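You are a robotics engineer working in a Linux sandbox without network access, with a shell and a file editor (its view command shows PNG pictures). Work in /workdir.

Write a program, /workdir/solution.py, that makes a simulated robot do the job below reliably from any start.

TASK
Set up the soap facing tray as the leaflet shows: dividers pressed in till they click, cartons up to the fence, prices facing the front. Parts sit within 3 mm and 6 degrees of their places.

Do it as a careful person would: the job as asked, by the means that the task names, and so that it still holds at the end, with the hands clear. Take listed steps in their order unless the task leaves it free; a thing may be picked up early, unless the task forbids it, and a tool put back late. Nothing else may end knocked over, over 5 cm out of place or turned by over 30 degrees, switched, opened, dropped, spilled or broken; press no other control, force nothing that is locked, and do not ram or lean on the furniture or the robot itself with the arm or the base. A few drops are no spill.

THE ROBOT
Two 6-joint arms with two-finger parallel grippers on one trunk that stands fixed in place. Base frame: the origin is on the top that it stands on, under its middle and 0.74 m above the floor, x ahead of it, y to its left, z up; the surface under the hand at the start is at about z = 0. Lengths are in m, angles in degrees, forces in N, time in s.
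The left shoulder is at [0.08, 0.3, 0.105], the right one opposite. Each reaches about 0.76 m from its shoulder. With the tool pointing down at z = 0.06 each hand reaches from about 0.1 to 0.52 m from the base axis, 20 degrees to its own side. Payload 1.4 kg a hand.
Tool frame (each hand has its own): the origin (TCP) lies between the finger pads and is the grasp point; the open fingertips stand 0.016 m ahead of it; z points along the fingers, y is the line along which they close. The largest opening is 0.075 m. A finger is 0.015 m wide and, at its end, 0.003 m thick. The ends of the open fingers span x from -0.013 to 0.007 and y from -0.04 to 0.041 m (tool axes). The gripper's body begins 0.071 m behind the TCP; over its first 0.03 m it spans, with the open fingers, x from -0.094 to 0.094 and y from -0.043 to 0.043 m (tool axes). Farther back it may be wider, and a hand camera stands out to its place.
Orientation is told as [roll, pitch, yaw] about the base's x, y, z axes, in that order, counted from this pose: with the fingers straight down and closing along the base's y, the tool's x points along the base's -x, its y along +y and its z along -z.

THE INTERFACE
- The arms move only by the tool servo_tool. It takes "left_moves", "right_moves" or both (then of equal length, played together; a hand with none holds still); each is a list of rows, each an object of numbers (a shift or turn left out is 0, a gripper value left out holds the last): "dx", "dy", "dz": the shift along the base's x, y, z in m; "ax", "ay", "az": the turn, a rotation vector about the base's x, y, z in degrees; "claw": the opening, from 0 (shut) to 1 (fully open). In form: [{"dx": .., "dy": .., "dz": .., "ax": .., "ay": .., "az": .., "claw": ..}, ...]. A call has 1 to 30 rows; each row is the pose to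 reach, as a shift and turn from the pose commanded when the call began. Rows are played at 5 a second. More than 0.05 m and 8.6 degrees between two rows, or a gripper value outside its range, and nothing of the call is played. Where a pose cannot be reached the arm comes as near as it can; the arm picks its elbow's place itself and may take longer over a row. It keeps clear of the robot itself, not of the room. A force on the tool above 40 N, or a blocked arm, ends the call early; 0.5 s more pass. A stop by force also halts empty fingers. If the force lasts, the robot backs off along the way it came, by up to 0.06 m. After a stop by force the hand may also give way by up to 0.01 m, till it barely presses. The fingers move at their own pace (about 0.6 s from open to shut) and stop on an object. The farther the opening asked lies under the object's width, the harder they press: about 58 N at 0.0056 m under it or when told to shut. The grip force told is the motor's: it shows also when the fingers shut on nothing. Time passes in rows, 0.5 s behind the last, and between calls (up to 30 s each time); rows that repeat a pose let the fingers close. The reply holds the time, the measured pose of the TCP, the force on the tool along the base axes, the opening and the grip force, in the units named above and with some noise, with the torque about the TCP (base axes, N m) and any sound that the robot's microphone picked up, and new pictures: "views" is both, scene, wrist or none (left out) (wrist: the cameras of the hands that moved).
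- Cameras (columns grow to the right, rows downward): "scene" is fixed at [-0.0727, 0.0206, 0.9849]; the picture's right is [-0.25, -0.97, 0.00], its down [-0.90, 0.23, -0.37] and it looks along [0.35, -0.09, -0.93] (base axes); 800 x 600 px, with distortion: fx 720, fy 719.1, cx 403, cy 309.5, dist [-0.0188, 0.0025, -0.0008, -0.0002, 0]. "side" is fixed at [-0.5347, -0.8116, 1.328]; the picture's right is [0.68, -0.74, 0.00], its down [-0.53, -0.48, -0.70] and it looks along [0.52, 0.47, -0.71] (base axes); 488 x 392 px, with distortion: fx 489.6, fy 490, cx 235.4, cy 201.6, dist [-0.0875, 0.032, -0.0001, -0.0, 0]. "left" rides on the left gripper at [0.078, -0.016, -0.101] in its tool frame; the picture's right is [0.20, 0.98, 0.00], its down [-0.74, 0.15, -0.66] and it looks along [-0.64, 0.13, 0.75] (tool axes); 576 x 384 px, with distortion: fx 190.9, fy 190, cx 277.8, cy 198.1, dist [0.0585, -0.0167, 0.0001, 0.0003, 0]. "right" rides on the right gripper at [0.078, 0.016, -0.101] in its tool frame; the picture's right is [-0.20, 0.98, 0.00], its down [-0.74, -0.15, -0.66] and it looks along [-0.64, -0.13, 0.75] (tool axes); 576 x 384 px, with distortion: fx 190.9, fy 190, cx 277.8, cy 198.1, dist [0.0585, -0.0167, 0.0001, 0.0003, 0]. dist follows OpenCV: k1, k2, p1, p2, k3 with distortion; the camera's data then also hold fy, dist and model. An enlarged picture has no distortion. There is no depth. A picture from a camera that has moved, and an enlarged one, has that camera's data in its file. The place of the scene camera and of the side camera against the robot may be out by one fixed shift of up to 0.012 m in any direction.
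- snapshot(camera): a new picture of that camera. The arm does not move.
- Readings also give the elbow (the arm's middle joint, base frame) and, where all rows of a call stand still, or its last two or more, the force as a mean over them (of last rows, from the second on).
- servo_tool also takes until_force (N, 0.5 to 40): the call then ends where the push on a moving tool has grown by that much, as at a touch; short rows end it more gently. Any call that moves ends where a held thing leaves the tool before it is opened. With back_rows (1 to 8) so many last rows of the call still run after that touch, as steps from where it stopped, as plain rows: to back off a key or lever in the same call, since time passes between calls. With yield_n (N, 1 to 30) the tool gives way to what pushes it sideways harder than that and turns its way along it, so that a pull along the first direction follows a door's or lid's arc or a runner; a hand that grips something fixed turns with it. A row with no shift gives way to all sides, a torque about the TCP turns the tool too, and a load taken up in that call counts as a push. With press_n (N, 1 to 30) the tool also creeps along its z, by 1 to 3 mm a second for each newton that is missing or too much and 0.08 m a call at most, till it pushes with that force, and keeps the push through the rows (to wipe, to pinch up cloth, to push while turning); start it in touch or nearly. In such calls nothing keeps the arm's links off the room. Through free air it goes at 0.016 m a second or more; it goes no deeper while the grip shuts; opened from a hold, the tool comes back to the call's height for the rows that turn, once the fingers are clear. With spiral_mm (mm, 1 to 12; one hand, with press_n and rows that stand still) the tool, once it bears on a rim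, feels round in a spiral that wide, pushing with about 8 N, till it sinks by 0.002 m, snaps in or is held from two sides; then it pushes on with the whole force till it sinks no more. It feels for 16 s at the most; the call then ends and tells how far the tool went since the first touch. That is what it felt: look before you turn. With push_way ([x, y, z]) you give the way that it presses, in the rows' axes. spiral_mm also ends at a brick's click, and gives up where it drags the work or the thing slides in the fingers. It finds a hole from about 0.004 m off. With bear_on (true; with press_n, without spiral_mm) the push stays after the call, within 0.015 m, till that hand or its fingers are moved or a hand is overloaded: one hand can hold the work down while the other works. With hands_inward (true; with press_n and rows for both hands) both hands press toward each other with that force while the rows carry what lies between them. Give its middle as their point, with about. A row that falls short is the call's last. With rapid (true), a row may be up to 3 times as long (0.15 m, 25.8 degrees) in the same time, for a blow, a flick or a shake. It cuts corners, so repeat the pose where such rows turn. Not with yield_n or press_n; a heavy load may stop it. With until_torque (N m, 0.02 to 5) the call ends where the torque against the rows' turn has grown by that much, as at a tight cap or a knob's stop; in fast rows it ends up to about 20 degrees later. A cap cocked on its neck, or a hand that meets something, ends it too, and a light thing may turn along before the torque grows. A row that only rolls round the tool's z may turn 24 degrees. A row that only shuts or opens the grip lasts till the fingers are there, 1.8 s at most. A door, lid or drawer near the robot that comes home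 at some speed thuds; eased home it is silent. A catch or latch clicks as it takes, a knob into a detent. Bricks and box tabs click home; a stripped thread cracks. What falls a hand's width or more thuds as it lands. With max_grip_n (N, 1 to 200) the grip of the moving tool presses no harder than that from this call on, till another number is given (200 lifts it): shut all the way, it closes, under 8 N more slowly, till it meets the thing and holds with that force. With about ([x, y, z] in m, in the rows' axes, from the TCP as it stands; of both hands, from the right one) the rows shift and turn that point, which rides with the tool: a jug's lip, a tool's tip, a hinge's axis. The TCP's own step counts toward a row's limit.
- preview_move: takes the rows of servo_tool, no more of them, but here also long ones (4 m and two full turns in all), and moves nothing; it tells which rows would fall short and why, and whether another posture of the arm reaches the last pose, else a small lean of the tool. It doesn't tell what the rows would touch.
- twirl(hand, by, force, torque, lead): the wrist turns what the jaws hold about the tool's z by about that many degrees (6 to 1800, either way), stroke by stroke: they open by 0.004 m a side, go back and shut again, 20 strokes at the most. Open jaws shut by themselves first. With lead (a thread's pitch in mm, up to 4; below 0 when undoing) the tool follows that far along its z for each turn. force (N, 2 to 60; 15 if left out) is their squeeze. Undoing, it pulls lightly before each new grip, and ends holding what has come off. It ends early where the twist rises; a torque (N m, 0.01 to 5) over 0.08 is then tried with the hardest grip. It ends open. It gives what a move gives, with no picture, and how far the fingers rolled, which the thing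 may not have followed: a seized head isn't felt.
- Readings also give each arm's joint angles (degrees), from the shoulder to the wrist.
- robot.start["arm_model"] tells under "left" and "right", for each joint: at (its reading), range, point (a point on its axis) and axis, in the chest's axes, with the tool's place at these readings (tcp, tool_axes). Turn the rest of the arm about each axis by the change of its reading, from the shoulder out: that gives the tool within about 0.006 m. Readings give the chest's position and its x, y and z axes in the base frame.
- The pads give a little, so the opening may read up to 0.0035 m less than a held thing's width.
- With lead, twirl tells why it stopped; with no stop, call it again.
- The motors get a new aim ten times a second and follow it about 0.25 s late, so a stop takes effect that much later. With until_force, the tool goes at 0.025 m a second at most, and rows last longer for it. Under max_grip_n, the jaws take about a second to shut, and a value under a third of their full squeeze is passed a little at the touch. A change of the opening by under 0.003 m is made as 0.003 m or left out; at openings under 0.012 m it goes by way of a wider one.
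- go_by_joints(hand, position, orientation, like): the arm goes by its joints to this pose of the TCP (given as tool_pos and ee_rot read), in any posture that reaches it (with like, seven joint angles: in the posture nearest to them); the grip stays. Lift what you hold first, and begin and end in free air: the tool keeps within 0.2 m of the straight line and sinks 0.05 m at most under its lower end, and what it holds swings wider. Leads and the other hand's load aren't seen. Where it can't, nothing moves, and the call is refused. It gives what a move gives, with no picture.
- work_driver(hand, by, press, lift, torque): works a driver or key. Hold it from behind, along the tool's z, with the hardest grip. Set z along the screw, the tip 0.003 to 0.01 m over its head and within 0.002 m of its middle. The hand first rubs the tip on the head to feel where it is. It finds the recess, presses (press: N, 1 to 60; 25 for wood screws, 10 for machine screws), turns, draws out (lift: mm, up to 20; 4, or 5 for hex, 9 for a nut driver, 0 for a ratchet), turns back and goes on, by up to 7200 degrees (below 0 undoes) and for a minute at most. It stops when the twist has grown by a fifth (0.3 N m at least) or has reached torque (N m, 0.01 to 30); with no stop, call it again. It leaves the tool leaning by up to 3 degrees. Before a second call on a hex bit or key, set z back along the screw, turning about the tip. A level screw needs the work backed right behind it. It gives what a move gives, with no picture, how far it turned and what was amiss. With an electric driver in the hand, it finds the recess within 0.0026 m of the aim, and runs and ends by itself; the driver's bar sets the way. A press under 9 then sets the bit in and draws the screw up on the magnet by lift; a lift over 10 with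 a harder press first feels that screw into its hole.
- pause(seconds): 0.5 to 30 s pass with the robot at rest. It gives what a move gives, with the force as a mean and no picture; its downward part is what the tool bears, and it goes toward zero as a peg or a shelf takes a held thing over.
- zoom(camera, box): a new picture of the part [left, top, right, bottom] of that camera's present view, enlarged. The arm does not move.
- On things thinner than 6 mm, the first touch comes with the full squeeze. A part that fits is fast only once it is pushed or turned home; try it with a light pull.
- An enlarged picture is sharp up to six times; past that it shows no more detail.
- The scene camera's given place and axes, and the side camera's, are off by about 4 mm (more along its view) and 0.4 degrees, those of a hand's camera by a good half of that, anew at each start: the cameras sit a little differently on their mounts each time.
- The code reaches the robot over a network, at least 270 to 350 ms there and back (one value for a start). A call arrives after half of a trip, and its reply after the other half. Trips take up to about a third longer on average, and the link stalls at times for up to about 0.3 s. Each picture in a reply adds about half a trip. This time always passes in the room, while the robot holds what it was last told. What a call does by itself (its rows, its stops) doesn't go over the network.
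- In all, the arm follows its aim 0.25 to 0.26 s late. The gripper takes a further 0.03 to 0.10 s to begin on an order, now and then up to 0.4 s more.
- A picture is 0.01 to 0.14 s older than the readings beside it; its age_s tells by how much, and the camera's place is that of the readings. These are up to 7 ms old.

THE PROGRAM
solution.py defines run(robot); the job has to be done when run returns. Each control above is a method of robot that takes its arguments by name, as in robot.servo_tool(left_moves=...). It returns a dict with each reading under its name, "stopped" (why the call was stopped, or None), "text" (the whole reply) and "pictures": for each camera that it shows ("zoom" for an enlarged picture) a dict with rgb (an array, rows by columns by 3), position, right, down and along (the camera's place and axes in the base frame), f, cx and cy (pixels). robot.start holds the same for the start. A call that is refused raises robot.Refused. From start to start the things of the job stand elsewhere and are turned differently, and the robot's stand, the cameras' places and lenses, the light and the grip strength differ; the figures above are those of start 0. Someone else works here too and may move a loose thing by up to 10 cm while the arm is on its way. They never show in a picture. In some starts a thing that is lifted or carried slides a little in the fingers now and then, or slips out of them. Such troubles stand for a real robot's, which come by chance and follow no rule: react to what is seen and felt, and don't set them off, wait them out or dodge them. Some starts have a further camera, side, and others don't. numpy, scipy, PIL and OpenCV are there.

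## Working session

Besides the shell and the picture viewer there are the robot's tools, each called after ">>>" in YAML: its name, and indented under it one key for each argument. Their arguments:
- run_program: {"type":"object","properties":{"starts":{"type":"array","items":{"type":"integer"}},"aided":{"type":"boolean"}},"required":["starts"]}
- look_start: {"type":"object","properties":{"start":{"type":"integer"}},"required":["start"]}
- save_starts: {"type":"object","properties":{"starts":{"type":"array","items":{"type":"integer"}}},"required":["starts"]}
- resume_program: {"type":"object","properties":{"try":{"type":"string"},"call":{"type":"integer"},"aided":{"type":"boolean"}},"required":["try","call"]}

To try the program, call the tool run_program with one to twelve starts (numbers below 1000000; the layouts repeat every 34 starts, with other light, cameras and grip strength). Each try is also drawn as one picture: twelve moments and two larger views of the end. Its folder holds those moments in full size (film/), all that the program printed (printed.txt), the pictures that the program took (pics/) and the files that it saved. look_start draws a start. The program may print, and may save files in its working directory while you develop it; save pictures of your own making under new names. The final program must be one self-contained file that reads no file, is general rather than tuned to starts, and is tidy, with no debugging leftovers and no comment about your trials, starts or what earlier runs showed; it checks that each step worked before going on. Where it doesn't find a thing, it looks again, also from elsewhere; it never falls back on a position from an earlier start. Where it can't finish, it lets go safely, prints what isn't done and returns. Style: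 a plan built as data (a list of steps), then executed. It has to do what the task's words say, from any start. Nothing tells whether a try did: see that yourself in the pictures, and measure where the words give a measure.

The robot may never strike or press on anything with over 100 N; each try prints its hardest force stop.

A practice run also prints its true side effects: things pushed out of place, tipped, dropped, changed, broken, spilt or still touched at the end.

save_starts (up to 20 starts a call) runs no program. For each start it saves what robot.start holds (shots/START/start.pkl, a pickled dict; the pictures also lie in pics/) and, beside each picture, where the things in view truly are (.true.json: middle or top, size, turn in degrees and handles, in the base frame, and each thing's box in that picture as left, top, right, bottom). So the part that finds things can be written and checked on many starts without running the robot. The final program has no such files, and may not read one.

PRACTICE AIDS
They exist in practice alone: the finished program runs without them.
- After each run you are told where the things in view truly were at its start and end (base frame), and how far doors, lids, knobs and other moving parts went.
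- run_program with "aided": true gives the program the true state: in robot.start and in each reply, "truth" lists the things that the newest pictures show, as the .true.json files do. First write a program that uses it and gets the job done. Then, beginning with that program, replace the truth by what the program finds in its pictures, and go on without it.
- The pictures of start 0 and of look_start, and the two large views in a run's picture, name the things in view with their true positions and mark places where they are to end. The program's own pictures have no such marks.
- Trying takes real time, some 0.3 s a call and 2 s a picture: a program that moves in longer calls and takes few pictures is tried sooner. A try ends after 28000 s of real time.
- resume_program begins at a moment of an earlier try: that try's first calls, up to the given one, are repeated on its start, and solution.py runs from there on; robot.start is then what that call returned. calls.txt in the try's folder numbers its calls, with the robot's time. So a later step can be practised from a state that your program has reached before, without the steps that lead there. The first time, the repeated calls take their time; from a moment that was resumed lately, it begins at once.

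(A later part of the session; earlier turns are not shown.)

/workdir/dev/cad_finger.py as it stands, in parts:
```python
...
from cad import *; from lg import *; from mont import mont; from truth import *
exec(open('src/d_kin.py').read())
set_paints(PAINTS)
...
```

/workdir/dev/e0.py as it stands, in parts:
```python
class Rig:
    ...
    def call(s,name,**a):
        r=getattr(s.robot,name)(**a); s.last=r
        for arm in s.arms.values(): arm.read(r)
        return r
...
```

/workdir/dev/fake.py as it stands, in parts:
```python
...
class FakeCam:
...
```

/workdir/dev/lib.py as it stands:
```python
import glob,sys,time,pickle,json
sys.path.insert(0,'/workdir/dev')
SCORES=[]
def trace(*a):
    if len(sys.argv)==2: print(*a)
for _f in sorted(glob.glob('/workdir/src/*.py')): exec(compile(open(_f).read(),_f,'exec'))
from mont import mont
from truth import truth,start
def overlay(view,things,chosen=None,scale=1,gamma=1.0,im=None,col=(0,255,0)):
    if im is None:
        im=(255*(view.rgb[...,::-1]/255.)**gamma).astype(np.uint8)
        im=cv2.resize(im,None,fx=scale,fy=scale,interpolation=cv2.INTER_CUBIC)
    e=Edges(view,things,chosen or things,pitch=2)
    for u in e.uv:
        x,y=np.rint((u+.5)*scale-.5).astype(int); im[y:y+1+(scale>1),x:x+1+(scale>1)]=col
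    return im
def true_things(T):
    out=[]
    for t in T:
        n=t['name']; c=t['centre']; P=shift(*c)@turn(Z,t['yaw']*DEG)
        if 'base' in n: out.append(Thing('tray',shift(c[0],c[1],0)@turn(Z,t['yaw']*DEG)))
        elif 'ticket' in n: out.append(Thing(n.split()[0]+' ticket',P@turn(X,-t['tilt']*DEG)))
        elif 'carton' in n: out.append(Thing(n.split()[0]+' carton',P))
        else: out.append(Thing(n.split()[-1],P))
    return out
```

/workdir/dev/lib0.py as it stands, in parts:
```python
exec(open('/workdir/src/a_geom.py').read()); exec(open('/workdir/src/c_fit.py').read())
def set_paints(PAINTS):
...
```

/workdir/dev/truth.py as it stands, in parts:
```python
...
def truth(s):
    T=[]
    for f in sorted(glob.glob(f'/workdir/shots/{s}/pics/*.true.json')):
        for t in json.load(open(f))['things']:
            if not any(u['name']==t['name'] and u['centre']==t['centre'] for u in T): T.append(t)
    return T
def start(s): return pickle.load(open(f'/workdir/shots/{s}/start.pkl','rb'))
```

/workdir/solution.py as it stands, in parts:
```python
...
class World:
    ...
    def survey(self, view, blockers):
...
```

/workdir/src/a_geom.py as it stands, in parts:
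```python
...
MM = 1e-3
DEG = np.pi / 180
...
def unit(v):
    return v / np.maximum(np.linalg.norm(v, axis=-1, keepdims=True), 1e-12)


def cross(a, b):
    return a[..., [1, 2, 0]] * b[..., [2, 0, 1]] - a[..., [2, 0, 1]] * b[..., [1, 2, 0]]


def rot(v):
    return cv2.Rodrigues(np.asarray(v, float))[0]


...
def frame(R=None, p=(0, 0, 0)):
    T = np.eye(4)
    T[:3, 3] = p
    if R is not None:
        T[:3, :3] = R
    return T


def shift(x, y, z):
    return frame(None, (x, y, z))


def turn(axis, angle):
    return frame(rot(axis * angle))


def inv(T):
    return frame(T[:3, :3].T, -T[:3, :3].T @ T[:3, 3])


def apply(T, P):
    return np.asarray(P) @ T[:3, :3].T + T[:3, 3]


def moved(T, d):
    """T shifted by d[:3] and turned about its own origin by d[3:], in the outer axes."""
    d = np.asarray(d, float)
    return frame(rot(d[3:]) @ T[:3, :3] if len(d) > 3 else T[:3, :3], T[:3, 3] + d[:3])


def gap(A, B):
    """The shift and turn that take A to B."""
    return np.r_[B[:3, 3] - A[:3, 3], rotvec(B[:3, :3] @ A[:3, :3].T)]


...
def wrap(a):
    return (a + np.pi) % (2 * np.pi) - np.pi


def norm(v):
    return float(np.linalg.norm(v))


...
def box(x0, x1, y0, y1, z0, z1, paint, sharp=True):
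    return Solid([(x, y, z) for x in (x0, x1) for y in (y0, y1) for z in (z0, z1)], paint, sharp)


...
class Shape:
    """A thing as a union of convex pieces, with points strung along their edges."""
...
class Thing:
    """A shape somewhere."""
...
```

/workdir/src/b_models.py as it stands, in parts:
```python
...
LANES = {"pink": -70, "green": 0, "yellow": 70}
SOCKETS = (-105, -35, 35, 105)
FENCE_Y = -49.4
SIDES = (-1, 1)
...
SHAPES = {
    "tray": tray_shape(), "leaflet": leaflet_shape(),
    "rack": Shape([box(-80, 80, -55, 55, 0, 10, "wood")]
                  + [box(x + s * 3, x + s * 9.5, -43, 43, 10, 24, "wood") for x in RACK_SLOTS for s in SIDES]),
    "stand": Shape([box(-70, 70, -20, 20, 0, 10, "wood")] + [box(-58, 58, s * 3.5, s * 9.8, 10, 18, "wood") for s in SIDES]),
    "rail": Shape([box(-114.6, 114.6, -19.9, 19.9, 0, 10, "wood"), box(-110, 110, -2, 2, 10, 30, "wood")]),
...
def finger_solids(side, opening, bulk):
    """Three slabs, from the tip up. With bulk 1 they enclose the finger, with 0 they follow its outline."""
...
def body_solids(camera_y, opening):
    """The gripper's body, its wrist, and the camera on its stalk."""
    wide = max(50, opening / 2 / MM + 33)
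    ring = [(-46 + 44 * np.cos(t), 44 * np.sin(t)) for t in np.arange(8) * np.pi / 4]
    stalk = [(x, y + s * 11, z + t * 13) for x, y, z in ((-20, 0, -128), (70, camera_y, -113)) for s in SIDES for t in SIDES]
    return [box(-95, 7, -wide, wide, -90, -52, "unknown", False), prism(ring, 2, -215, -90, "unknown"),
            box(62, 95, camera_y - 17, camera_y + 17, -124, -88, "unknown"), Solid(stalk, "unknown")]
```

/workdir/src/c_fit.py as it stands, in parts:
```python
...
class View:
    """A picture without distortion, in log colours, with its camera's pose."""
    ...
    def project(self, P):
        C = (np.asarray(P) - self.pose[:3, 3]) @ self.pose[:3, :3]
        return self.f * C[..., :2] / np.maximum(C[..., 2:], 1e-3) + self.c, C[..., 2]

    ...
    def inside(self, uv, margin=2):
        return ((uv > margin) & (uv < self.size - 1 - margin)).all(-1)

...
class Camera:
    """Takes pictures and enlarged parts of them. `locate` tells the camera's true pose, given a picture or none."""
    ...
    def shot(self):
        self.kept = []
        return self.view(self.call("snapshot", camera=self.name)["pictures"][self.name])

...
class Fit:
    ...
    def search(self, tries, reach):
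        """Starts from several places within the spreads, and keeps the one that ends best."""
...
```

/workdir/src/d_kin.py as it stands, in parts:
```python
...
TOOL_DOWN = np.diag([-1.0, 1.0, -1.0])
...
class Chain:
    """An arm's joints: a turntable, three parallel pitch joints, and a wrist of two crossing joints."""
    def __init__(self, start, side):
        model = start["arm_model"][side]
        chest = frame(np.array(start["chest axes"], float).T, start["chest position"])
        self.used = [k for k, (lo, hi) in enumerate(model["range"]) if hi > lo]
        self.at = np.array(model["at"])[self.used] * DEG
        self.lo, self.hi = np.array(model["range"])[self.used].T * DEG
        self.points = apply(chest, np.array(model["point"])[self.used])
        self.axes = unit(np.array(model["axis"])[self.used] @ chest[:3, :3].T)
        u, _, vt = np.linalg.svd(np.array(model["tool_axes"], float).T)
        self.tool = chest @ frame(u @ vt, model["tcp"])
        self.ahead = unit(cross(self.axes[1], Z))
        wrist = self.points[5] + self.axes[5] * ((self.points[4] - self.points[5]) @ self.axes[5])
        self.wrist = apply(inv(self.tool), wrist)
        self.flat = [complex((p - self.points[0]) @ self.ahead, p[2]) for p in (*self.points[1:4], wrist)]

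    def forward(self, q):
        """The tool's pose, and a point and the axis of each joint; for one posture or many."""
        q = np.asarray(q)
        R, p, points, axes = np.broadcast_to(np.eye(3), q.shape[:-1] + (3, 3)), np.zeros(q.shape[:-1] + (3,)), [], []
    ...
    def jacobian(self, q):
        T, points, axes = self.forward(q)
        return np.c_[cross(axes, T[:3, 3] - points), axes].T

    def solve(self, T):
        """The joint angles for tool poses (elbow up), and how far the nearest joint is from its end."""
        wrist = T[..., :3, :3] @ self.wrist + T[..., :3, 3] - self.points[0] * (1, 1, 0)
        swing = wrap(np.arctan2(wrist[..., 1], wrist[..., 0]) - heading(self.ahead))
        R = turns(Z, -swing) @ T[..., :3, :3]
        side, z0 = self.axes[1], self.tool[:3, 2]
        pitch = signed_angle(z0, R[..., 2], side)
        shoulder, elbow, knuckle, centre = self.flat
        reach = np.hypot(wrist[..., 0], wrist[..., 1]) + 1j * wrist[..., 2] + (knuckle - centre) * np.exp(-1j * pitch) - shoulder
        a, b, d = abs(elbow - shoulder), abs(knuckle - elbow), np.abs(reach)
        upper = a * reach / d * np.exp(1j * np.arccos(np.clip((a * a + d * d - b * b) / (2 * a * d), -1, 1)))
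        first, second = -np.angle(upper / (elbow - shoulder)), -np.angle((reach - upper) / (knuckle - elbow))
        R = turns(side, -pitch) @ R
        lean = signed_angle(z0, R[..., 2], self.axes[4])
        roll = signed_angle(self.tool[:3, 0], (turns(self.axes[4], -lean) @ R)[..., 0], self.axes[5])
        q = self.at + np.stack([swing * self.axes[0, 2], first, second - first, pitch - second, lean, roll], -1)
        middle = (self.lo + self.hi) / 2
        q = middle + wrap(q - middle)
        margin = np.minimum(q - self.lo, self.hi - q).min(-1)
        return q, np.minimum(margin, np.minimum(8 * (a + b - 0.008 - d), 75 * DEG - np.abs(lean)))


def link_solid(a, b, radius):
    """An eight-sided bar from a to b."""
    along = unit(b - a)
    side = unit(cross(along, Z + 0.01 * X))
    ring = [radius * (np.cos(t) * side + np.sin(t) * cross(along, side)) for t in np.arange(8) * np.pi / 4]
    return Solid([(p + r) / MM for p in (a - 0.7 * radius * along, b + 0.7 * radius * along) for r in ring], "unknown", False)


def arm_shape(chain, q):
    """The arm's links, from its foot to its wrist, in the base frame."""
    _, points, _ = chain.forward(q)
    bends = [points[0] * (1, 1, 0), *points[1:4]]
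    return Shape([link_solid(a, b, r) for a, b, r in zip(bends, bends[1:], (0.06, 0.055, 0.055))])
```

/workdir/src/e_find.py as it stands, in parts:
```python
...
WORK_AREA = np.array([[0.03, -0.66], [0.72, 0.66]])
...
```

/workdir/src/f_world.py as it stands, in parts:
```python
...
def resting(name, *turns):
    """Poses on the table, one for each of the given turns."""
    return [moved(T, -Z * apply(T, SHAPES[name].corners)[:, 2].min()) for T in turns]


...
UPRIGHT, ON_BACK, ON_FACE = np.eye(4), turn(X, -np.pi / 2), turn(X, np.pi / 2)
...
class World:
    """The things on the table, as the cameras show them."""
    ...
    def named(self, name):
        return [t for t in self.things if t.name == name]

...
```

```bash
cd /workdir; python - <<'E'
p='src/d_kin.py'; s=open(p).read()
s=s.replace('''        self.flat = [complex((p - self.points[0]) @ self.ahead, p[2]) for p in (*self.points[1:4], wrist)]
''','''        self.flat = [complex((p - self.points[0]) @ self.ahead, p[2]) for p in (*self.points[1:4], wrist)]
        straight = self.at[2] + np.angle((self.flat[2] - self.flat[1]) / (self.flat[1] - self.flat[0]))
        self.least, self.most = self.lo.copy(), self.hi.copy()
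        self.least[2], self.least[4], self.most[4] = straight + 10 * DEG, 15 * DEG, 165 * DEG
''')
s=s.replace('''"""The joint angles for tool poses (elbow up), and how far the nearest joint is from its end."""''','''"""The joint angles for tool poses, with the elbow up. Out of reach, the arm is straight."""''')
s=s.replace('''        q = middle + wrap(q - middle)
        margin = np.minimum(q - self.lo, self.hi - q).min(-1)
        return q, np.minimum(margin, np.minimum(8 * (a + b - 0.008 - d), 75 * DEG - np.abs(lean)))
''','''        return middle + wrap(q - middle)

    def margin(self, q):
        """How far the nearest joint is from the end of its useful range."""
        return np.minimum(q - self.least, self.most - q).min(-1)
''')
open(p,'w').write(s)

p='src/a_geom.py'; s=open(p).read()
s=s.replace('''def gap(A, B):''','''def lifted(T, heights):
    """Poses raised by each of the heights, which become the last axis before the matrix."""
    return T[..., None, :, :] + np.multiply.outer(heights, shift(0, 0, 1) - np.eye(4))


def gap(A, B):''')
open(p,'w').write(s)
E
cat > src/g_arm.py <<'E'

# ---------------------------------------------------------------- the arms

class Trouble(Exception):
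    """A step did not go as planned; the things have to be looked at again."""


class Offset:
    """A Kalman filter for how the tool truly lies against its reading.

    Its states: the joints' offsets, their sag, a shift and turn of the foot, a shift in the tool,
    and a further offset of each joint that holds only near the last posture."""

    SPREAD = np.r_[[1.3 * DEG] * 6, [0.6 * DEG] * 4, [6 * MM] * 3, [0.3 * DEG] * 3, [1.2 * MM] * 3, [0.22 * DEG] * 6]

    def __init__(self, chain, q):
        self.chain, self.last = chain, q
        self.state, self.cover = np.zeros(len(self.SPREAD)), np.diag(self.SPREAD ** 2)

    def weight(self, q):
        """How much of its greatest load each of the four middle joints bears."""
        T, points, axes = self.chain.forward(q)
        lever = cross(T[..., None, :3, 3] - 0.1 * T[..., None, :3, 2] - points[..., 1:5, :], -Z)
        return (lever * axes[..., 1:5, :]).sum(-1) / (0.4, 0.3, 0.1, 0.1)

    def nearness(self, q):
        return np.exp(-((q - self.last) ** 2).sum(-1, keepdims=True))

    def bend(self, q):
        bend = self.state[:6] + self.nearness(q) * self.state[-6:]
        bend[..., 1:5] += self.weight(q) * self.state[6:10]
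        return bend

    def ends(self):
        foot = shift(*self.chain.points[0])
        return moved(foot, self.state[10:16]) @ inv(foot), shift(*self.state[16:19])

    def pose(self, q):
        """The true poses of the tool at these readings."""
        foot, tip = self.ends()
        return foot @ self.chain.pose(q + self.bend(q)) @ tip

    def joints(self, T):
        """The readings that put the tool at these true poses."""
        foot, tip = self.ends()
        q = self.chain.solve(inv(foot) @ T @ inv(tip))
        return q - self.bend(q - self.bend(q))

    def basis(self, q):
        T, J = self.pose(q), self.chain.jacobian(q + self.bend(q))
        foot = np.r_[cross(np.eye(3), T[:3, 3] - self.chain.points[0]).T, np.eye(3)]
        return np.c_[J, J[:, 1:5] * self.weight(q), np.eye(6, 3), foot, np.r_[T[:3, :3], np.zeros((3, 3))], J]

    def expect(self, q):
        """Moves the filter to this posture; gives the covariance of the tool's pose there."""
        fade = np.r_[np.ones(len(self.SPREAD) - 6), np.repeat(self.nearness(q), 6)]
        fresh = (1 - fade ** 2) * self.SPREAD ** 2
        fresh[-6:] += (0.08 * DEG) ** 2
        self.state, self.cover, self.last = self.state * fade, self.cover * np.outer(fade, fade) + np.diag(fresh), q
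        return self.basis(q) @ self.cover @ self.basis(q).T

    def learn(self, T, cover):
        """Takes in the tool's pose as a picture showed it, with the covariance that was left."""
        H = self.basis(self.last)
        before = H @ self.cover @ H.T
        gain = self.cover @ H.T @ np.linalg.inv(before)
        for _ in range(2):
            self.state = self.state + gain @ gap(self.pose(self.last), T)
        self.cover = self.cover - gain @ (before - cover) @ gain.T


class Arm:
    """Moves one arm. Its joints stick, so each is commanded ahead of its goal by a lead that is learnt on the way."""

    STIFFNESS = np.array([80, 80, 80, 40, 20, 10.0])
    SCATTER = np.array([0.1, 0.15, 0.22, 0.12, 0.1, 0.1]) * DEG
    CHOICES = np.array([[k >> j & 1 for j in range(6)] for k in range(64)], bool)
    FULL = 0.075

    def __init__(self, call, start, side):
        self.call, self.side, self.sign = call, side, 1 if side == "left" else -1
        self.chain = Chain(start, side)
        self.read(start)
        self.camera = Camera(call, side, start["pictures"][side], self.locate)
        self.mount = self.given_mount = inv(self.chain.pose(self.q)) @ self.camera.whole.given
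        self.offset = Offset(self.chain, self.q)
        self.aim, self.in_step, self.parked = self.q, False, False
        self.ahead = np.array([0.3, 0.65, 1.0, 0.35, 0.35, 0.45]) * DEG
        self.behind = np.array([-0.3, -1.3, -0.6, -0.75, -0.35, -0.45]) * DEG
        self.load, self.grip, self.width = None, np.eye(4), 0.0

    def read(self, reply):
        if f"{self.side}_tool_pos" in reply:
            turned = Rotation.from_euler("xyz", reply[f"{self.side}_ee_rot"], degrees=True).as_matrix()
            self.q = self.chain.solve(frame(turned @ TOOL_DOWN, reply[f"{self.side}_tool_pos"]))
            self.opening = reply[f"{self.side}_gripper_width"]
            self.force = np.array(reply[f"{self.side}_contact_force"])

    def locate(self, view):
        """The hand camera's true pose. A picture brings a fresh reading of the arm with it."""
        if view:
            self.q = self.chain.solve(view.given @ inv(self.given_mount))
        return self.pose @ self.mount

    @property
    def pose(self):
        return self.offset.pose(self.q)

    def joints(self, T):
        q = self.offset.joints(T)
        return q, self.chain.margin(q)

    def body(self, q=None, opening=None):
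        """The hand and the arm's links as things."""
        q = self.q if q is None else q
        hand = hand_shape(self.sign, round((self.opening if opening is None else opening) / MM))
        return [Thing("hand", self.offset.pose(q), hand), Thing("arm", np.eye(4), arm_shape(self.chain, q))]

    def jump(self, q):
        """Goes to a posture by the robot's own way, after which the commanded pose is known exactly."""
        T = self.chain.pose(q)
        angles = Rotation.from_matrix(T[:3, :3] @ TOOL_DOWN).as_euler("xyz", degrees=True)
        like = np.zeros(7)
        like[self.chain.used] = q / DEG
        self.call("go_by_joints", hand=self.side, position=T[:3, 3].tolist(), orientation=angles.tolist(), like=like.tolist())
        self.aim, self.in_step, self.parked = q, True, False

    def play(self, aims, opening=None, **options):
        """Commands these postures, with further rows wherever one would be too long. Gives the replies' text."""
        path, text = [self.aim], ""
        for q in np.clip(aims, self.chain.lo + 0.003, self.chain.hi - 0.003):
            d = gap(self.chain.pose(path[-1]), self.chain.pose(q))
            path += list(np.linspace(path[-1], q, 2 + int(max(norm(d[:3]) / 0.045, norm(d[3:]) / (7.6 * DEG))))[1:])
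        for first in range(1, len(path), 30):
            origin, rows = self.chain.pose(self.aim), []
            for T in self.chain.pose(np.array(path[first:first + 30])):
                d = gap(origin, T)
                rows.append(dict(zip(("dx", "dy", "dz", "ax", "ay", "az"), np.r_[d[:3], d[3:] / DEG].tolist())))
                if opening is not None:
                    rows[-1]["claw"] = float(np.clip(opening / self.FULL, 0, 1))
            reply = self.call("servo_tool", **{f"{self.side}_moves": rows}, **options)
            self.aim, self.parked, text = path[first:first + 30][-1], False, text + reply["text"]
            if reply["stopped"]:
                self.aim, self.in_step = self.q, False
                raise Trouble(f"the {self.side} arm was stopped: {reply['stopped']}")
        return text

    def spaced(self, path, step):
        """Postures along a path, at most `step` apart at the tool and closer at both ends."""
        path = np.vstack([self.q, path])
        poses = self.chain.pose(path)
        steps = [gap(a, b) for a, b in zip(poses, poses[1:])]
        along = np.r_[0, np.cumsum([max(norm(d[:3]), 0.25 * norm(d[3:]), 1e-7) for d in steps])]
        count = int(along[-1] / step) + 1
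        pace = np.minimum(np.minimum(np.arange(count + 2) + 1, count + 2 - np.arange(count + 2)), 2) if count > 1 else np.ones(1)
        marks = along[-1] * np.cumsum(pace) / pace.sum()
        return np.array([np.interp(marks, along, joint) for joint in path.T]).T

    def lead(self, way):
        """The lead of each joint for going up or down; one that is to stay is held in the middle of its play."""
        return np.where(way > 0, self.ahead, np.where(way < 0, self.behind, (self.ahead + self.behind) / 2))

    def follow(self, path, step=0.03, free=True, opening=None):
        """Runs along a path of postures. In free air it also learns the leads."""
        began, stands, way, aims = self.q, self.q, np.zeros(6), []
        for q in self.spaced(path, step):
            due = np.abs(q - stands) > 0.04 * DEG
            way, stands = np.where(due, np.sign(q - stands), way), np.where(due, q, stands)
            aims.append(stands + self.lead(way))
        text = self.play(aims + aims[-1:], opening)
        if free:
            self.learn_leads(way, stands - self.q, norm(self.q - began))
        return text

    def learn_leads(self, way, short, distance):
        """A joint that ended short of its goal needs more lead that way; after a long move, the other lead shifts too."""
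        surprise, shared = 0.6 * np.clip(short, -DEG, DEG) * np.abs(way), 0.6 * min(1.0, distance / 0.3)
        self.ahead = self.ahead + surprise * np.where(way > 0, 1, shared)
        self.behind = np.minimum(self.behind + surprise * np.where(way > 0, shared, 1), self.ahead - 0.1 * DEG)

    def line(self, T, step=0.008, free=True, opening=None):
        """Takes the tool straight to a true pose."""
        here = self.pose
        d = gap(here, T)
        count = int(max(norm(d[:3]) / 0.01, norm(d[3:]) / (3 * DEG))) + 1
        path, margin = self.joints(np.array([moved(here, d * (k + 1) / count) for k in range(count)]))
        if margin.min() < -1.5 * DEG:
            raise Trouble(f"the {self.side} arm cannot keep a straight line there")
        return self.follow(path, step, free, opening)

    def nudge(self, T, keys, weights, enough=0.0, free=True):
        """A short step that takes points on the tool towards their places at pose T, by as few joints as will do.

        Tells whether it was worth a step."""
        here, J = self.pose, self.chain.jacobian(self.q)
        miss = ((apply(T, keys) - apply(here, keys)) * weights).ravel()
        A = (J[:3].T + cross(J[3:].T, (keys @ here[:3, :3].T)[:, None])).swapaxes(1, 2) * weights[..., None]
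        A, plans = A.reshape(-1, 6), []
        for used in self.CHOICES:
            B = A * used
            step = np.linalg.solve(B.T @ B + 1e-5 * np.eye(6), B.T @ miss)
            plans.append((norm(miss - B @ step) ** 2 + norm(B * self.SCATTER) ** 2, len(plans), step))
        _, choice, step = min(plans)
        if not choice or np.abs(miss).max() < enough:
            return False
        self.follow([self.q + step], 0.004, free)
        return True

    def trim(self, T, keys, weights, enough):
        """Nudges until the points are near enough; gives the greatest weighted miss that is left."""
        for _ in range(7):
            if not self.nudge(T, keys, weights, enough):
                break
        return np.abs((apply(T, keys) - apply(self.pose, keys)) * weights).max()

    def yielding(self, force):
        """How far the joints have to be commanded on for the tool to push with this force."""
        return self.chain.jacobian(self.q)[:3].T @ force / self.STIFFNESS

    def relax(self):
        self.play([self.q + self.lead(np.zeros(6))])

    def set_fingers(self, opening, **options):
        return self.play([self.aim] * 2, opening, **options)
E
cat >> src/b_models.py <<'E'


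@lru_cache(maxsize=None)
def hand_shape(sign, opening_mm):
    opening = opening_mm * MM
    return Shape([s for side in SIDES for s in finger_solids(side, opening, 1)] + body_solids(-16 * sign, opening))
E
sed -i '1i from functools import lru_cache\n' src/a_geom.py
cat > src/h_room.py <<'E'

# ---------------------------------------------------------------- room to move

def skin(solids, spacing):
    """Points all over the solids' faces, their corners among them."""
    points = []
    for s in solids:
        for triangle in s.corners[ConvexHull(s.corners).simplices]:
            n = int(2 * np.linalg.norm(triangle - np.roll(triangle, 1, 0), axis=1).max() / spacing) + 1
            points.append(np.array([(i, j, n - i - j) for i in range(n + 1) for j in range(n + 1 - i)]) @ triangle / n)
    points = np.vstack(points)
    return np.vstack([s.corners for s in solids] + [points[np.unique(np.floor(points / spacing), axis=0, return_index=True)[1]]])


@lru_cache(maxsize=None)
def hand_skin(sign, opening_mm):
    """Points on the hand, and the room that each needs: the farther from the fingertips, the more."""
    solids = hand_shape(sign, opening_mm).solids
    points = np.vstack([skin(solids[k:6:3], s * MM) for k, s in enumerate((4.5, 8, 12))] + [skin(solids[6:], 22 * MM)])
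    return points, 0.05 * np.hypot(points[:, 0], points[:, 2] - 0.016) - 0.3 * MM


@lru_cache(maxsize=None)
def part_skin(name):
    return skin(SHAPES[name].solids, 9 * MM)


def clearances(points, things, limit):
    """How far each point is from the nearest thing (somewhat less off its corners), up to the limit."""
    flat = points.reshape(-1, 3)
    x, y, z = np.ascontiguousarray(flat.T)
    nearest, lo, hi = np.full(len(flat), limit), np.array([x.min(), y.min(), z.min()]), np.array([x.max(), y.max(), z.max()])
    for thing in things:
        corners = thing.corners
        a, b = corners.min(0) - limit, corners.max(0) + limit
        if (a > hi).any() or (b < lo).any():
            continue
        near = np.flatnonzero((z < b[2]) & (x > a[0]) & (x < b[0]) & (y > a[1]) & (y < b[1]))
        local = np.ascontiguousarray(apply(inv(thing.pose), flat[near]).T)
        for s in thing.shape.solids if len(near) else ():
            a, b = s.corners.min(0) - limit, s.corners.max(0) + limit
            some = np.flatnonzero((local[0] > a[0]) & (local[0] < b[0]) & (local[1] > a[1]) & (local[1] < b[1]) & (local[2] < b[2]))
            away = (s.planes[:, :3] @ local[:, some] + s.planes[:, 3:]).max(0)
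            nearest[near[some]] = np.minimum(nearest[near[some]], away)
    return nearest.reshape(points.shape[:-1])


def placed(poses, points):
    """The points at each of the poses."""
    return points @ poses[..., :3, :3].swapaxes(-1, -2) + poses[..., None, :3, 3]


def slack(poses, points, need, things, limit=0.02, table=True):
    """For each pose: the least room that the points have beyond their need."""
    if not poses.size:
        return np.zeros(poses.shape[:-2])
    points = placed(poses, points)
    room = clearances(points, things, limit + need.max())
    return np.minimum(((np.minimum(room, points[..., 2] + 6 * MM - np.minimum(5 * need, 6 * MM).clip(0)) if table else room) - need).min(-1), limit)


FIXTURES = [Thing("fixtures", np.eye(4), Shape([s])) for s in (
    link_solid(0.01 * Z, Z, 0.055), box(770, 900, -900, 900, 0, 600, "unknown"),
    *(link_solid(np.array([0.06, y, 0]), np.array([0.06, y, 0.11]), 0.052) for y in (-0.3, 0.3)))]


class Mover:
    """Finds ways through free air for one hand, with its load, among things."""

    HIGH = 0.105
    WIDE = 0.015

    def __init__(self, arm, things, opening, load=None, grip=None):
        self.arm, self.things = arm, things + FIXTURES
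        self.points, self.need = hand_skin(arm.sign, round(opening / MM))
        if load:
            held = apply(grip, part_skin(load.name))
            self.points, self.need = np.vstack([self.points, held]), np.r_[self.need, np.full(len(held), 2 * MM)]
        self.tall = [t for t in things if t.name in ("leaflet", "hand", "arm")] + FIXTURES[:2]

    def room(self, q):
        """The least room that the hand, its load and the forearm have at each posture."""
        _, joints, _ = self.arm.chain.forward(q)
        forearm = joints[:, 2, None] + np.linspace(0.3, 1, 5)[:, None] * (joints[:, 3] - joints[:, 2])[:, None]
        hand = slack(self.arm.offset.pose(q), self.points, self.need, self.things, self.WIDE)
        return np.minimum(hand, clearances(forearm, self.tall, 0.08).min(1) - 0.055)

    def is_clear(self, *postures):
        """Whether the way by these postures is free. Near its ends it may be as narrow as they are."""
        path = [postures[0]]
        for q in postures[1:]:
            path += list(np.linspace(path[-1], q, 3 + int(np.abs(q - path[-1]).max() / (3 * DEG)))[1:])
        path = np.array(path)
        along = np.r_[0, np.cumsum(np.linalg.norm(np.diff(self.arm.chain.pose(path)[:, :3, 3], axis=0), axis=1))]
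        ends = self.room(path[[0, -1]]) - 1.5 * MM
        wanted = np.minimum(np.minimum(ends[0] + 0.1 * along, ends[1] + 0.1 * (along[-1] - along)), 0.8 * self.WIDE)
        return all((self.room(path[k::4]) >= wanted[k::4]).all() for k in (2, 0, 1, 3) if k < len(path))

    def raised(self, q, extra=0.0):
        """A posture over this one that is high enough to travel from, and has a free way to it; or None."""
        T = self.arm.offset.pose(q)
        out = unit((T[:3, 3] - self.arm.chain.points[0]) * (1, 1, 0))
        options = sorted((lean / 12 + abs(back) / 0.025, lean, back) for lean in range(0, 61, 6) for back in (0, 0.025, 0.05, 0.1, -0.04))
        poses = np.array([moved(T, np.r_[-back * out, cross(out, Z) * lean * DEG]) for _, lean, back in options])
        poses[:, 2, 3] += np.maximum(self.HIGH + extra - placed(poses, self.points)[..., 2].min(1), 0)
        postures, margin = self.arm.joints(poses)
        fair = postures[margin > 2 * DEG][:12]
        return next((p for p, room in zip(fair, self.room(fair)) if room > 0.008 and self.is_clear(q, p)), None) if len(fair) else None

    def way(self, start, end):
        """Postures that lead from one high posture to another."""
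        if self.is_clear(start, end):
            return [end]
        rng = np.random.default_rng(0)
        spread = np.array([0.15, 0.3, 0.25, 0.3, 0.25, 0.4]) * np.linspace(0.3, 1.6, 90)[:, None]
        for shares in ((0.5,), (0.15, 0.85)):
            vias = start + np.multiply.outer(shares, end - start)[None] + (rng.normal(size=(90, 6)) * spread - spread * (0, 0.7, 0, 0, 0, 0))[:, None]
            vias = np.clip(vias, self.arm.chain.least + 0.05, self.arm.chain.most - 0.05)
            for via in vias[self.room(vias.reshape(-1, 6)).reshape(90, -1).min(1) >= 0.9 * self.WIDE]:
                if self.is_clear(start, *via, end):
                    return [*via, end]
        raise Trouble(f"the {self.arm.side} arm finds no free way")
E
cat > src/i_plan.py <<'E'

# ---------------------------------------------------------------- choosing grasps

# Ways to hold a part, in its own axes: the fingers close along, they come in along (both ways if `either`),
# how deep they reach (mm), the places across (mm), and a price.
HOLDS = {
    "divider": [(X, -Z, False, 25, (0, -24, 24), 0), (X, Y, True, 24, (0,), 0.5), (Z, X, True, 3.7, (0, -22, 22), 0.5)],
    "fence": [(Y, Z, True, 14, (0, -12, 12, -60, 60), 0), (Z, Y, True, 3.7, (0, -50, 50), 0.5)],
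    "sled": [(X, -Z, False, 22, (0,), 0), (Y, -Z, False, 22, (0,), 0.2), (Y, X, True, 22, (6,), 0.5), (X, Y, True, 4.5, (0, 10), 1)],
    "carton": [(X, Z, True, 24, (0,), 0), (Y, Z, True, 24, (0,), 0.1), (X, Y, True, 22, (0, -18, 18), 0.2), (Y, X, True, 24, (0, -18, 18), 0.2)],
    "ticket": [(X, Y, True, 8.8, (0, -6, 6), 0), (Y, -Z, False, 14, (0,), 0), (X, -Z, False, 14, (0,), 0.4), (Z, Y, True, 8.8, (0, -12, 12), 0.4)]}
HANDLES = {"sled": np.array([[-21, 52, -19.3], [21, 57, 27]]) * MM, "carton": np.array([[-25, -15, -36], [25, 15, 36]]) * MM,
           "ticket": np.array([[-24, -5.2, -15.25], [24, 5.2, 15.25]]) * MM}
FINGER_OUTLINE = np.array([[5.5, 0, 16], [-6, 0, 16], [-26, 0, -8]]) * MM

# The turns that leave a part looking the same, and the ways in which it can be set down on the way.
HALF_TURNS = [turn(axis, np.pi) for axis in (Z, X, Y)]
ALIKE = {"divider": HALF_TURNS[:1], "fence": HALF_TURNS, "carton": HALF_TURNS[:1], "sled": [], "ticket": []}
STABLE = {"divider": [], "fence": [], "carton": [UPRIGHT], "sled": [UPRIGHT], "ticket": [ON_BACK]}


@lru_cache(maxsize=None)
def grasps(name):
    """All grasps of a part: the tool's poses in its frame, the widths held, the depths and the prices."""
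    kind, found = name.split()[-1], []
    lo, hi = HANDLES.get(kind, (SHAPES[name].lo, SHAPES[name].hi))
    for close, inward, either, depth, places, price in HOLDS[kind]:
        for way in (inward, -inward)[:1 + either]:
            across, face = np.abs(cross(close, way)), (lo + hi) / 2 - way * (hi - lo) / 2
            for place in places:
                for lean in np.arange(-50, 51, 10) * DEG:
                    for y in (close, -close):
                        z = rot(close * lean) @ way
                        R = np.array([cross(y, z), y, z]).T
                        sunk = depth * MM - (FINGER_OUTLINE @ R.T @ way).max()
                        at = face + across * place * MM + way * sunk + across * (z @ across) / (z @ way) * (sunk - depth * MM / 2)
                        found.append((frame(R, at), (hi - lo) @ close, depth * MM, price + 0.008 * abs(place)))
    return tuple(np.array(column) for column in zip(*found))


class Leg:
    """One hand's share in moving a part: its grasp, and how it takes the part and parts with it."""

    def __init__(self, arm, part, number):
        self.arm, self.part = arm, part
        self.tool, self.width, self.depth, _ = (column[number] for column in grasps(part.name))
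        self.gap = self.rise_in = self.rise_out = self.to = None


def opened(width, gap):
    return float(np.clip(width + 2 * gap, 0.012, Arm.FULL))


class Planner:
    """Finds how to get a part to its goal: in one hand, from hand to hand, or by way of a free spot on the table."""

    GAPS, RELEASE = (0.009, 0.0055), 0.0035

    def __init__(self, arms, things, clutter, part, goal, tried):
        self.arms, self.part, self.clutter, self.tried = arms, part, clutter, tried
        self.things = [t for t in things if t is not part]
        self.tools, self.widths, self.depths, self.prices = grasps(part.name)
        self.goals = [goal] + [goal @ T for T in ALIKE[part.kind]]
        self.rise_in, self.rise_out = self.rise(part.pose), self.rise(goal)
        self.takes = {arm: self.take_prices(arm) for arm in arms}
        self.puts = {arm: np.array([self.stand(arm, g, self.rise_out, self.RELEASE) for g in self.goals]) for arm in arms}

    def rise(self, pose):
        """How far the part has to go straight up from a pose to be clear of its neighbours."""
        heights = np.arange(0.03, 0.121, 0.006)
        tight = clearances(placed(lifted(pose, heights), part_skin(self.part.name)), self.things, 0.011).min(1) < 0.009
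        return heights[min(np.flatnonzero(tight).max(initial=-1) + 1, len(heights) - 1)]

    def stand(self, arm, pose, rise, gap, among=None):
        """The price of each grasp for coming straight down on the part at a pose; infinite where it cannot be done."""
        prices, tools = np.full(len(self.tools), np.inf), pose @ self.tools
        some = np.flatnonzero((tools[:, 2, 2] < -np.cos(56 * DEG)) & (np.abs(tools[:, 2, 1]) < 0.42) & (True if among is None else among))
        if not len(some):
            return prices
        path = lifted(tools[some], np.linspace(0, rise, 4))
        margin = arm.joints(path[:, ::3])[1].min(1)
        obstacles = self.things + FIXTURES + [Thing(self.part.name, pose)]
        for width in set(self.widths[some]):
            alike = (self.widths[some] == width) & (margin > 2.5 * DEG)
            points, need = hand_skin(arm.sign, round(opened(width, gap) / MM))
            room = slack(path[alike], points, need, obstacles, 0.006).min(1, initial=1)
            lean = np.arccos(np.clip(-tools[some[alike], 2, 2], -1, 1))
            price = (0.3 * (lean / (30 * DEG)) ** 2 + 1.5 * np.exp(-margin[alike] / (5 * DEG)) + 1.5 * np.exp(-room / (1.5 * MM))
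                     + self.clutter.price(placed(path[alike, 0], points[::5])))
            prices[some[alike]] = np.where(room > -0.3 * MM, price, np.inf)
        return prices

    def take_prices(self, arm):
        """The prices for taking the part where it is, with each gap; grasps that have failed cost more."""
        prices = np.array([self.stand(arm, self.part.pose, self.rise_in, gap) + 0.5 * k for k, gap in enumerate(self.GAPS)])
        for leg in self.tried:
            if leg.arm is arm and leg.part.name == self.part.name:
                prices += 1.2 * np.exp(-np.abs(self.tools - leg.tool)[:, :3, :3].sum((1, 2)) ** 2)
        return prices + self.prices

    def first_leg(self, arm, number):
        leg = Leg(arm, self.part, number)
        leg.gap, leg.rise_in = self.GAPS[self.takes[arm][:, number].argmin()], self.rise_in
        return leg

    def has_way_out(self, leg, pose, rise):
        """Whether the hand can get up from over the part at this pose, with the part and without."""
        q = leg.arm.joints(moved(pose @ leg.tool, Z * rise))[0]
        movers = (Mover(leg.arm, self.things, leg.width, self.part, inv(leg.tool)),
                  Mover(leg.arm, self.things + [Thing(self.part.name, pose)], opened(leg.width, self.RELEASE)))
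        return all(mover.raised(q) is not None for mover in movers)

    def ends_at_goal(self, leg, number):
        leg.to, leg.rise_out = self.goals[self.puts[leg.arm][:, number].argmin()], self.rise_out
        return self.has_way_out(leg, leg.to, leg.rise_out)

    def direct(self):
        options = sorted((price, k, number) for k, arm in enumerate(self.arms)
                         for number, price in enumerate(self.takes[arm].min(0) + self.puts[arm].min(0)) if price < np.inf)
        for price, k, number in options[:8]:
            leg = self.first_leg(self.arms[k], number)
            if self.has_way_out(leg, self.part.pose, self.rise_in) and self.ends_at_goal(leg, number):
                return price, [leg]
        return np.inf, None

    def free_spots(self):
        """A few places on the table, well apart, with the most room round them."""
        spots = np.mgrid[0.14:0.5:0.02, -0.42:0.43:0.02, 0:1].reshape(3, -1).T
        reach = norm((self.part.shape.hi - self.part.shape.lo)[:2]) / 2
        room = clearances(spots + 0.004 * Z, self.things + FIXTURES, 0.09)
        room = np.minimum(room, self.clutter.distance(spots)) - reach
        worth = np.minimum(room, 0.035) - 0.03 * np.linalg.norm(spots - (0.3, self.goals[0][1, 3], 0), axis=1)
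        worth[room < 0.012] = -np.inf
        chosen = []
        while len(chosen) < 5 and worth.max() > -np.inf:
            chosen.append(spots[worth.argmax()])
            worth[np.linalg.norm(spots - chosen[-1], axis=1) < 0.09] = -np.inf
        return chosen

    def by_table(self):
        options = []
        for spot in self.free_spots():
            for rest in resting(self.part.name, *STABLE[self.part.kind]):
                for yaw in np.arange(0, 360, 30) * DEG:
                    pose = shift(*spot) @ turn(Z, yaw) @ rest
                    firsts = [self.takes[arm].min(0) for arm in self.arms]
                    firsts = [p + self.stand(arm, pose, 0.036, self.RELEASE, p < p.min() + 1) for arm, p in zip(self.arms, firsts)]
                    if np.min(firsts) < np.inf:
                        seconds = [self.puts[arm].min(0) + self.prices for arm in self.arms]
                        second = min((p + self.stand(arm, pose, 0.036, self.GAPS[0], p < p.min() + 1)).min() for arm, p in zip(self.arms, seconds))
                        k, number = np.unravel_index(np.argmin(firsts), np.shape(firsts))
                        options.append((firsts[k][number] + second + 1.5, len(options), k, number, pose))
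        for price, _, k, number, pose in sorted(options)[:6]:
            leg = self.first_leg(self.arms[k], number)
            leg.to, leg.rise_out = pose, self.rise(pose)
            if price < np.inf and self.has_way_out(leg, self.part.pose, self.rise_in) and self.has_way_out(leg, pose, leg.rise_out):
                return price, [leg]
        return np.inf, None

    def pair_room(self, giver, a, taker, b):
        """The least room between the two hands, while one comes in and the other backs off."""
        steps = np.array([shift(0, 0, -d) for d in (0, 0.012, 0.025, 0.045)])
        giving, taking = (round(opened(self.widths[k], 0.006) / MM) for k in (a, b))
        rooms = [slack(self.tools[k] @ steps, *hand_skin(arm.sign, opening), [Thing("hand", self.tools[j], hand_shape(other.sign, span))], 0.012, False)
                 for arm, k, opening, other, j, span in ((taker, b, taking, giver, a, round(self.widths[a] / MM)),
                                                         (giver, a, giving, taker, b, round(self.widths[b] / MM)))]
        return np.min(rooms)

    def meeting(self, giving, taking):
        """The part's pose in the air at which both hands hold it most easily, and its price."""
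        rng, best, spread = np.random.default_rng(0), None, None
        for spread in (None, 0.25, 0.1):
            if spread is None:
                poses = np.tile(np.eye(4), (5000, 1, 1))
                poses[:, :3, :3] = Rotation.from_quat(rng.normal(size=(5000, 4))).as_matrix()
                poses[:, :3, 3] = rng.uniform((0.2, -0.15, 0.11), (0.4, 0.15, 0.22), (5000, 3))
            else:
                poses = np.array([moved(pose, rng.normal(size=6) * spread * (0.1, 0.1, 0.1, 1, 1, 1)) for pose in best for _ in range(100)] + list(best))
            prices = 5 * np.abs(poses[:, 2, 3] - 0.13)
            for leg in (giving, taking):
                q, margin = leg.arm.joints(np.stack([poses @ leg.tool, poses @ leg.tool @ shift(0, 0, -0.05)]))
                margin = margin.min(0)
                prices += np.exp(-(margin - 6 * DEG).clip(-0.5) / (8 * DEG)) + 0.2 * (q[0, :, 4] - np.pi / 2) ** 2 + 0.15 * q[0, :, 3] ** 2
            order = np.argsort(prices)[:25]
            poses, prices = poses[order], prices[order]
            for leg in (giving, taking):
                tools = poses @ leg.tool
                mover = Mover(leg.arm, self.things, leg.width, self.part, inv(leg.tool))
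                low = placed(tools, mover.points)[..., 2].min(1)
                prices += 60 * (mover.HIGH - low).clip(0) + 200 * (mover.WIDE - mover.room(leg.arm.joints(tools)[0]))
            best = poses[np.argsort(prices)[:5]]
        giver = giving.arm.body(giving.arm.joints(best[0] @ giving.tool)[0], giving.width)
        q, margin = taking.arm.joints(best[0] @ taking.tool @ shift(0, 0, -0.05))
        apart = Mover(taking.arm, giver, taking.width).room(q[None])[0]
        return best[0], prices.min() if apart > 0.008 and margin > 3 * DEG else np.inf

    def hand_to_hand(self):
        options = []
        for giver, taker in (self.arms, self.arms[::-1]):
            takes, puts = self.takes[giver].min(0), self.puts[taker].min(0) + self.prices
            pairs = sorted((takes[a] + puts[b], a, b) for a in np.argsort(takes)[:60] for b in np.argsort(puts)[:60]
                           if takes[a] + puts[b] < np.inf and self.tools[a, :3, 2] @ self.tools[b, :3, 2] < np.cos(65 * DEG))
            for price, a, b in pairs[:120]:
                room = self.pair_room(giver, a, taker, b)
                if room > 0:
                    options.append((price + 2 * np.exp(-room / (3 * MM)) + 1.5, len(options), giver, a, taker, b))
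        best, failures = (np.inf, None), {}
        for price, _, giver, a, taker, b in sorted(options):
            kin = (giver, *np.sign(np.rint(self.tools[[a, b], :3, 1])).ravel())
            if price + 0.5 > best[0] or failures.get(kin, 0) >= 3:
                continue
            failures[kin] = failures.get(kin, 0) + 1
            giving, taking = self.first_leg(giver, a), Leg(taker, self.part, b)
            giving.to, extra = self.meeting(giving, taking)
            if price + extra < best[0] and extra < 4 and self.has_way_out(giving, self.part.pose, self.rise_in) and self.ends_at_goal(taking, b):
                best = price + extra, [giving, taking]
        return best

    def route(self):
        """The legs to go next."""
        best = self.direct()
        for other, enough in ((self.by_table, 3.5), (self.hand_to_hand, 4.5)):
            if best[0] > enough:
                best = min(best, other(), key=lambda option: option[0])
        if best[1] is None:
            raise Trouble(f"no hand can take the {self.part.name} to its place")
        self.price = best[0]
        return best[1]
E
cat >> src/e_find.py <<'E'


class Clutter:
    """A map of how tall unknown things on the table may be, from what a view shows that is neither table nor kit."""

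    CELL, TALLEST = 0.008, 0.12

    def __init__(self, survey=None):
        self.corner = WORK_AREA[0] - 0.1
        self.height = np.zeros(np.ceil((WORK_AREA[1] + 0.1 - self.corner) / self.CELL).astype(int))
        if survey:
            view = survey.view
            odd = cv2.morphologyEx(((survey.maps["table"] < 0.15) & ~survey.hidden).astype(np.uint8), cv2.MORPH_OPEN, np.ones((7, 7), np.uint8))
            odd = cv2.morphologyEx(odd, cv2.MORPH_CLOSE, np.ones((9, 9), np.uint8))
            cells = np.indices(self.height.shape).transpose(1, 2, 0) * self.CELL + self.corner
            standing = np.ones(self.height.shape, bool)
            for z in np.arange(0.005, self.TALLEST, 0.01):
                uv = view.project(np.dstack([cells, np.full(self.height.shape, z)]))[0]
                u, v = np.clip(np.rint(uv).astype(int), 0, view.size - 1).transpose(2, 0, 1)
                standing &= (odd[v, u] > 0) & view.inside(uv)
                self.height += 0.01 * standing
        self.away = cv2.distanceTransform((self.height == 0).astype(np.uint8), cv2.DIST_L2, 3).clip(0, 100) * self.CELL
        self.height = cv2.dilate(self.height, np.ones((3, 3)))

    def cells(self, points):
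        cells = np.clip(np.rint((points[..., :2] - self.corner) / self.CELL).astype(int), 0, np.array(self.height.shape) - 1)
        return cells[..., 0], cells[..., 1]

    def distance(self, points):
        return self.away[self.cells(points)]

    def price(self, points):
        """What it costs to put each set of points where something may be."""
        height = self.height[self.cells(points)]
        return np.minimum(60 * ((height - points[..., 2]) * (height > 0)).max(-1, initial=0), 3)
E
cat > src/j_job0.py <<'E'

# ---------------------------------------------------------------- the plan

# The leaflet's steps in their order: a part, and the place of its middle on the tray (mm).
PLAN = ([("divider", (x, 3.4, 33)) for x in SOCKETS]
        + [("sled", (x, -21, 37)) for x in LANES.values()]
        + [("fence", (0, FENCE_Y, 27.5))]
        + [(f"{paint} ticket", (x, FENCE_Y, 40)) for paint, x in LANES.items()]
        + [(f"{paint} carton", (x, y, 50)) for y in (-27.8, 3.2) for paint, x in LANES.items()])
E
cat > dev/worlds.py <<'E'
"""Worlds for all layouts: found things shifted onto the truth, missing ones from the truth."""
from fake import *
class Plain(FakeCam):
    def __init__(s,n):
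        s.start=start(n); s.scene=s.start['pictures']['scene']; s.zooms=0
        v=View(s.scene); s.big,s.f,s.c=v.rgb,v.f,v.c
for s in map(int,sys.argv[1:]):
    import os
    c=FakeCam(s) if os.path.exists(f'/workdir/parked/{s}.pkl') else Plain(s); given=View(c.scene).given
    arms=[Arm(None,c.start,h) for h in('left','right')]
    if hasattr(c,'D'):
        for a in arms: a.q=c.D[a.side][0]
    B=[t for a in arms for t in a.body()]
    cam=Camera(lambda n,**a:getattr(c,n)(**a),'scene',c.scene,lambda v:given); W=World(); S=W.search(cam,cam.shot(),B)
    T=true_things(truth(s)); off=np.median([min((u.place-t.place for u in W.named(t.name)),key=norm) for t in T if W.named(t.name)],0)
    out=[(t.name,t.pose) for t in T if t.name!='divider']+[(t.name,moved(t.pose,-off*(1,1,0))) for t in W.things if t.name in('divider','rack','rail','stand','leaflet')]
    pickle.dump((out,Clutter(S).__dict__ if hasattr(c,'D') else None),open(f'/workdir/parked/w{s}.pkl','wb')); print(s,len(out),end='; ',flush=True)
E
cd dev; export OMP_NUM_THREADS=1 OPENBLAS_NUM_THREADS=1; (python worlds.py $(seq 0 16) & python worlds.py $(seq 17 33); wait)
```

```text
17 22; 0 22; 18 22; 1 22; 19 22; 20 22; 2 22; 21 22; 3 22; 22 17; 4 22; 23 22; 5 22; 24 22; 6 22; 25 22; 26 22; 7 22; 27 21; 8 22; 28 21; 9 21; 29 22; 10 22; 30 22; 11 22; 31 21; 12 22; 32 22; 33 22; 13 22; 14 22; 15 22; 16 22; 
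```

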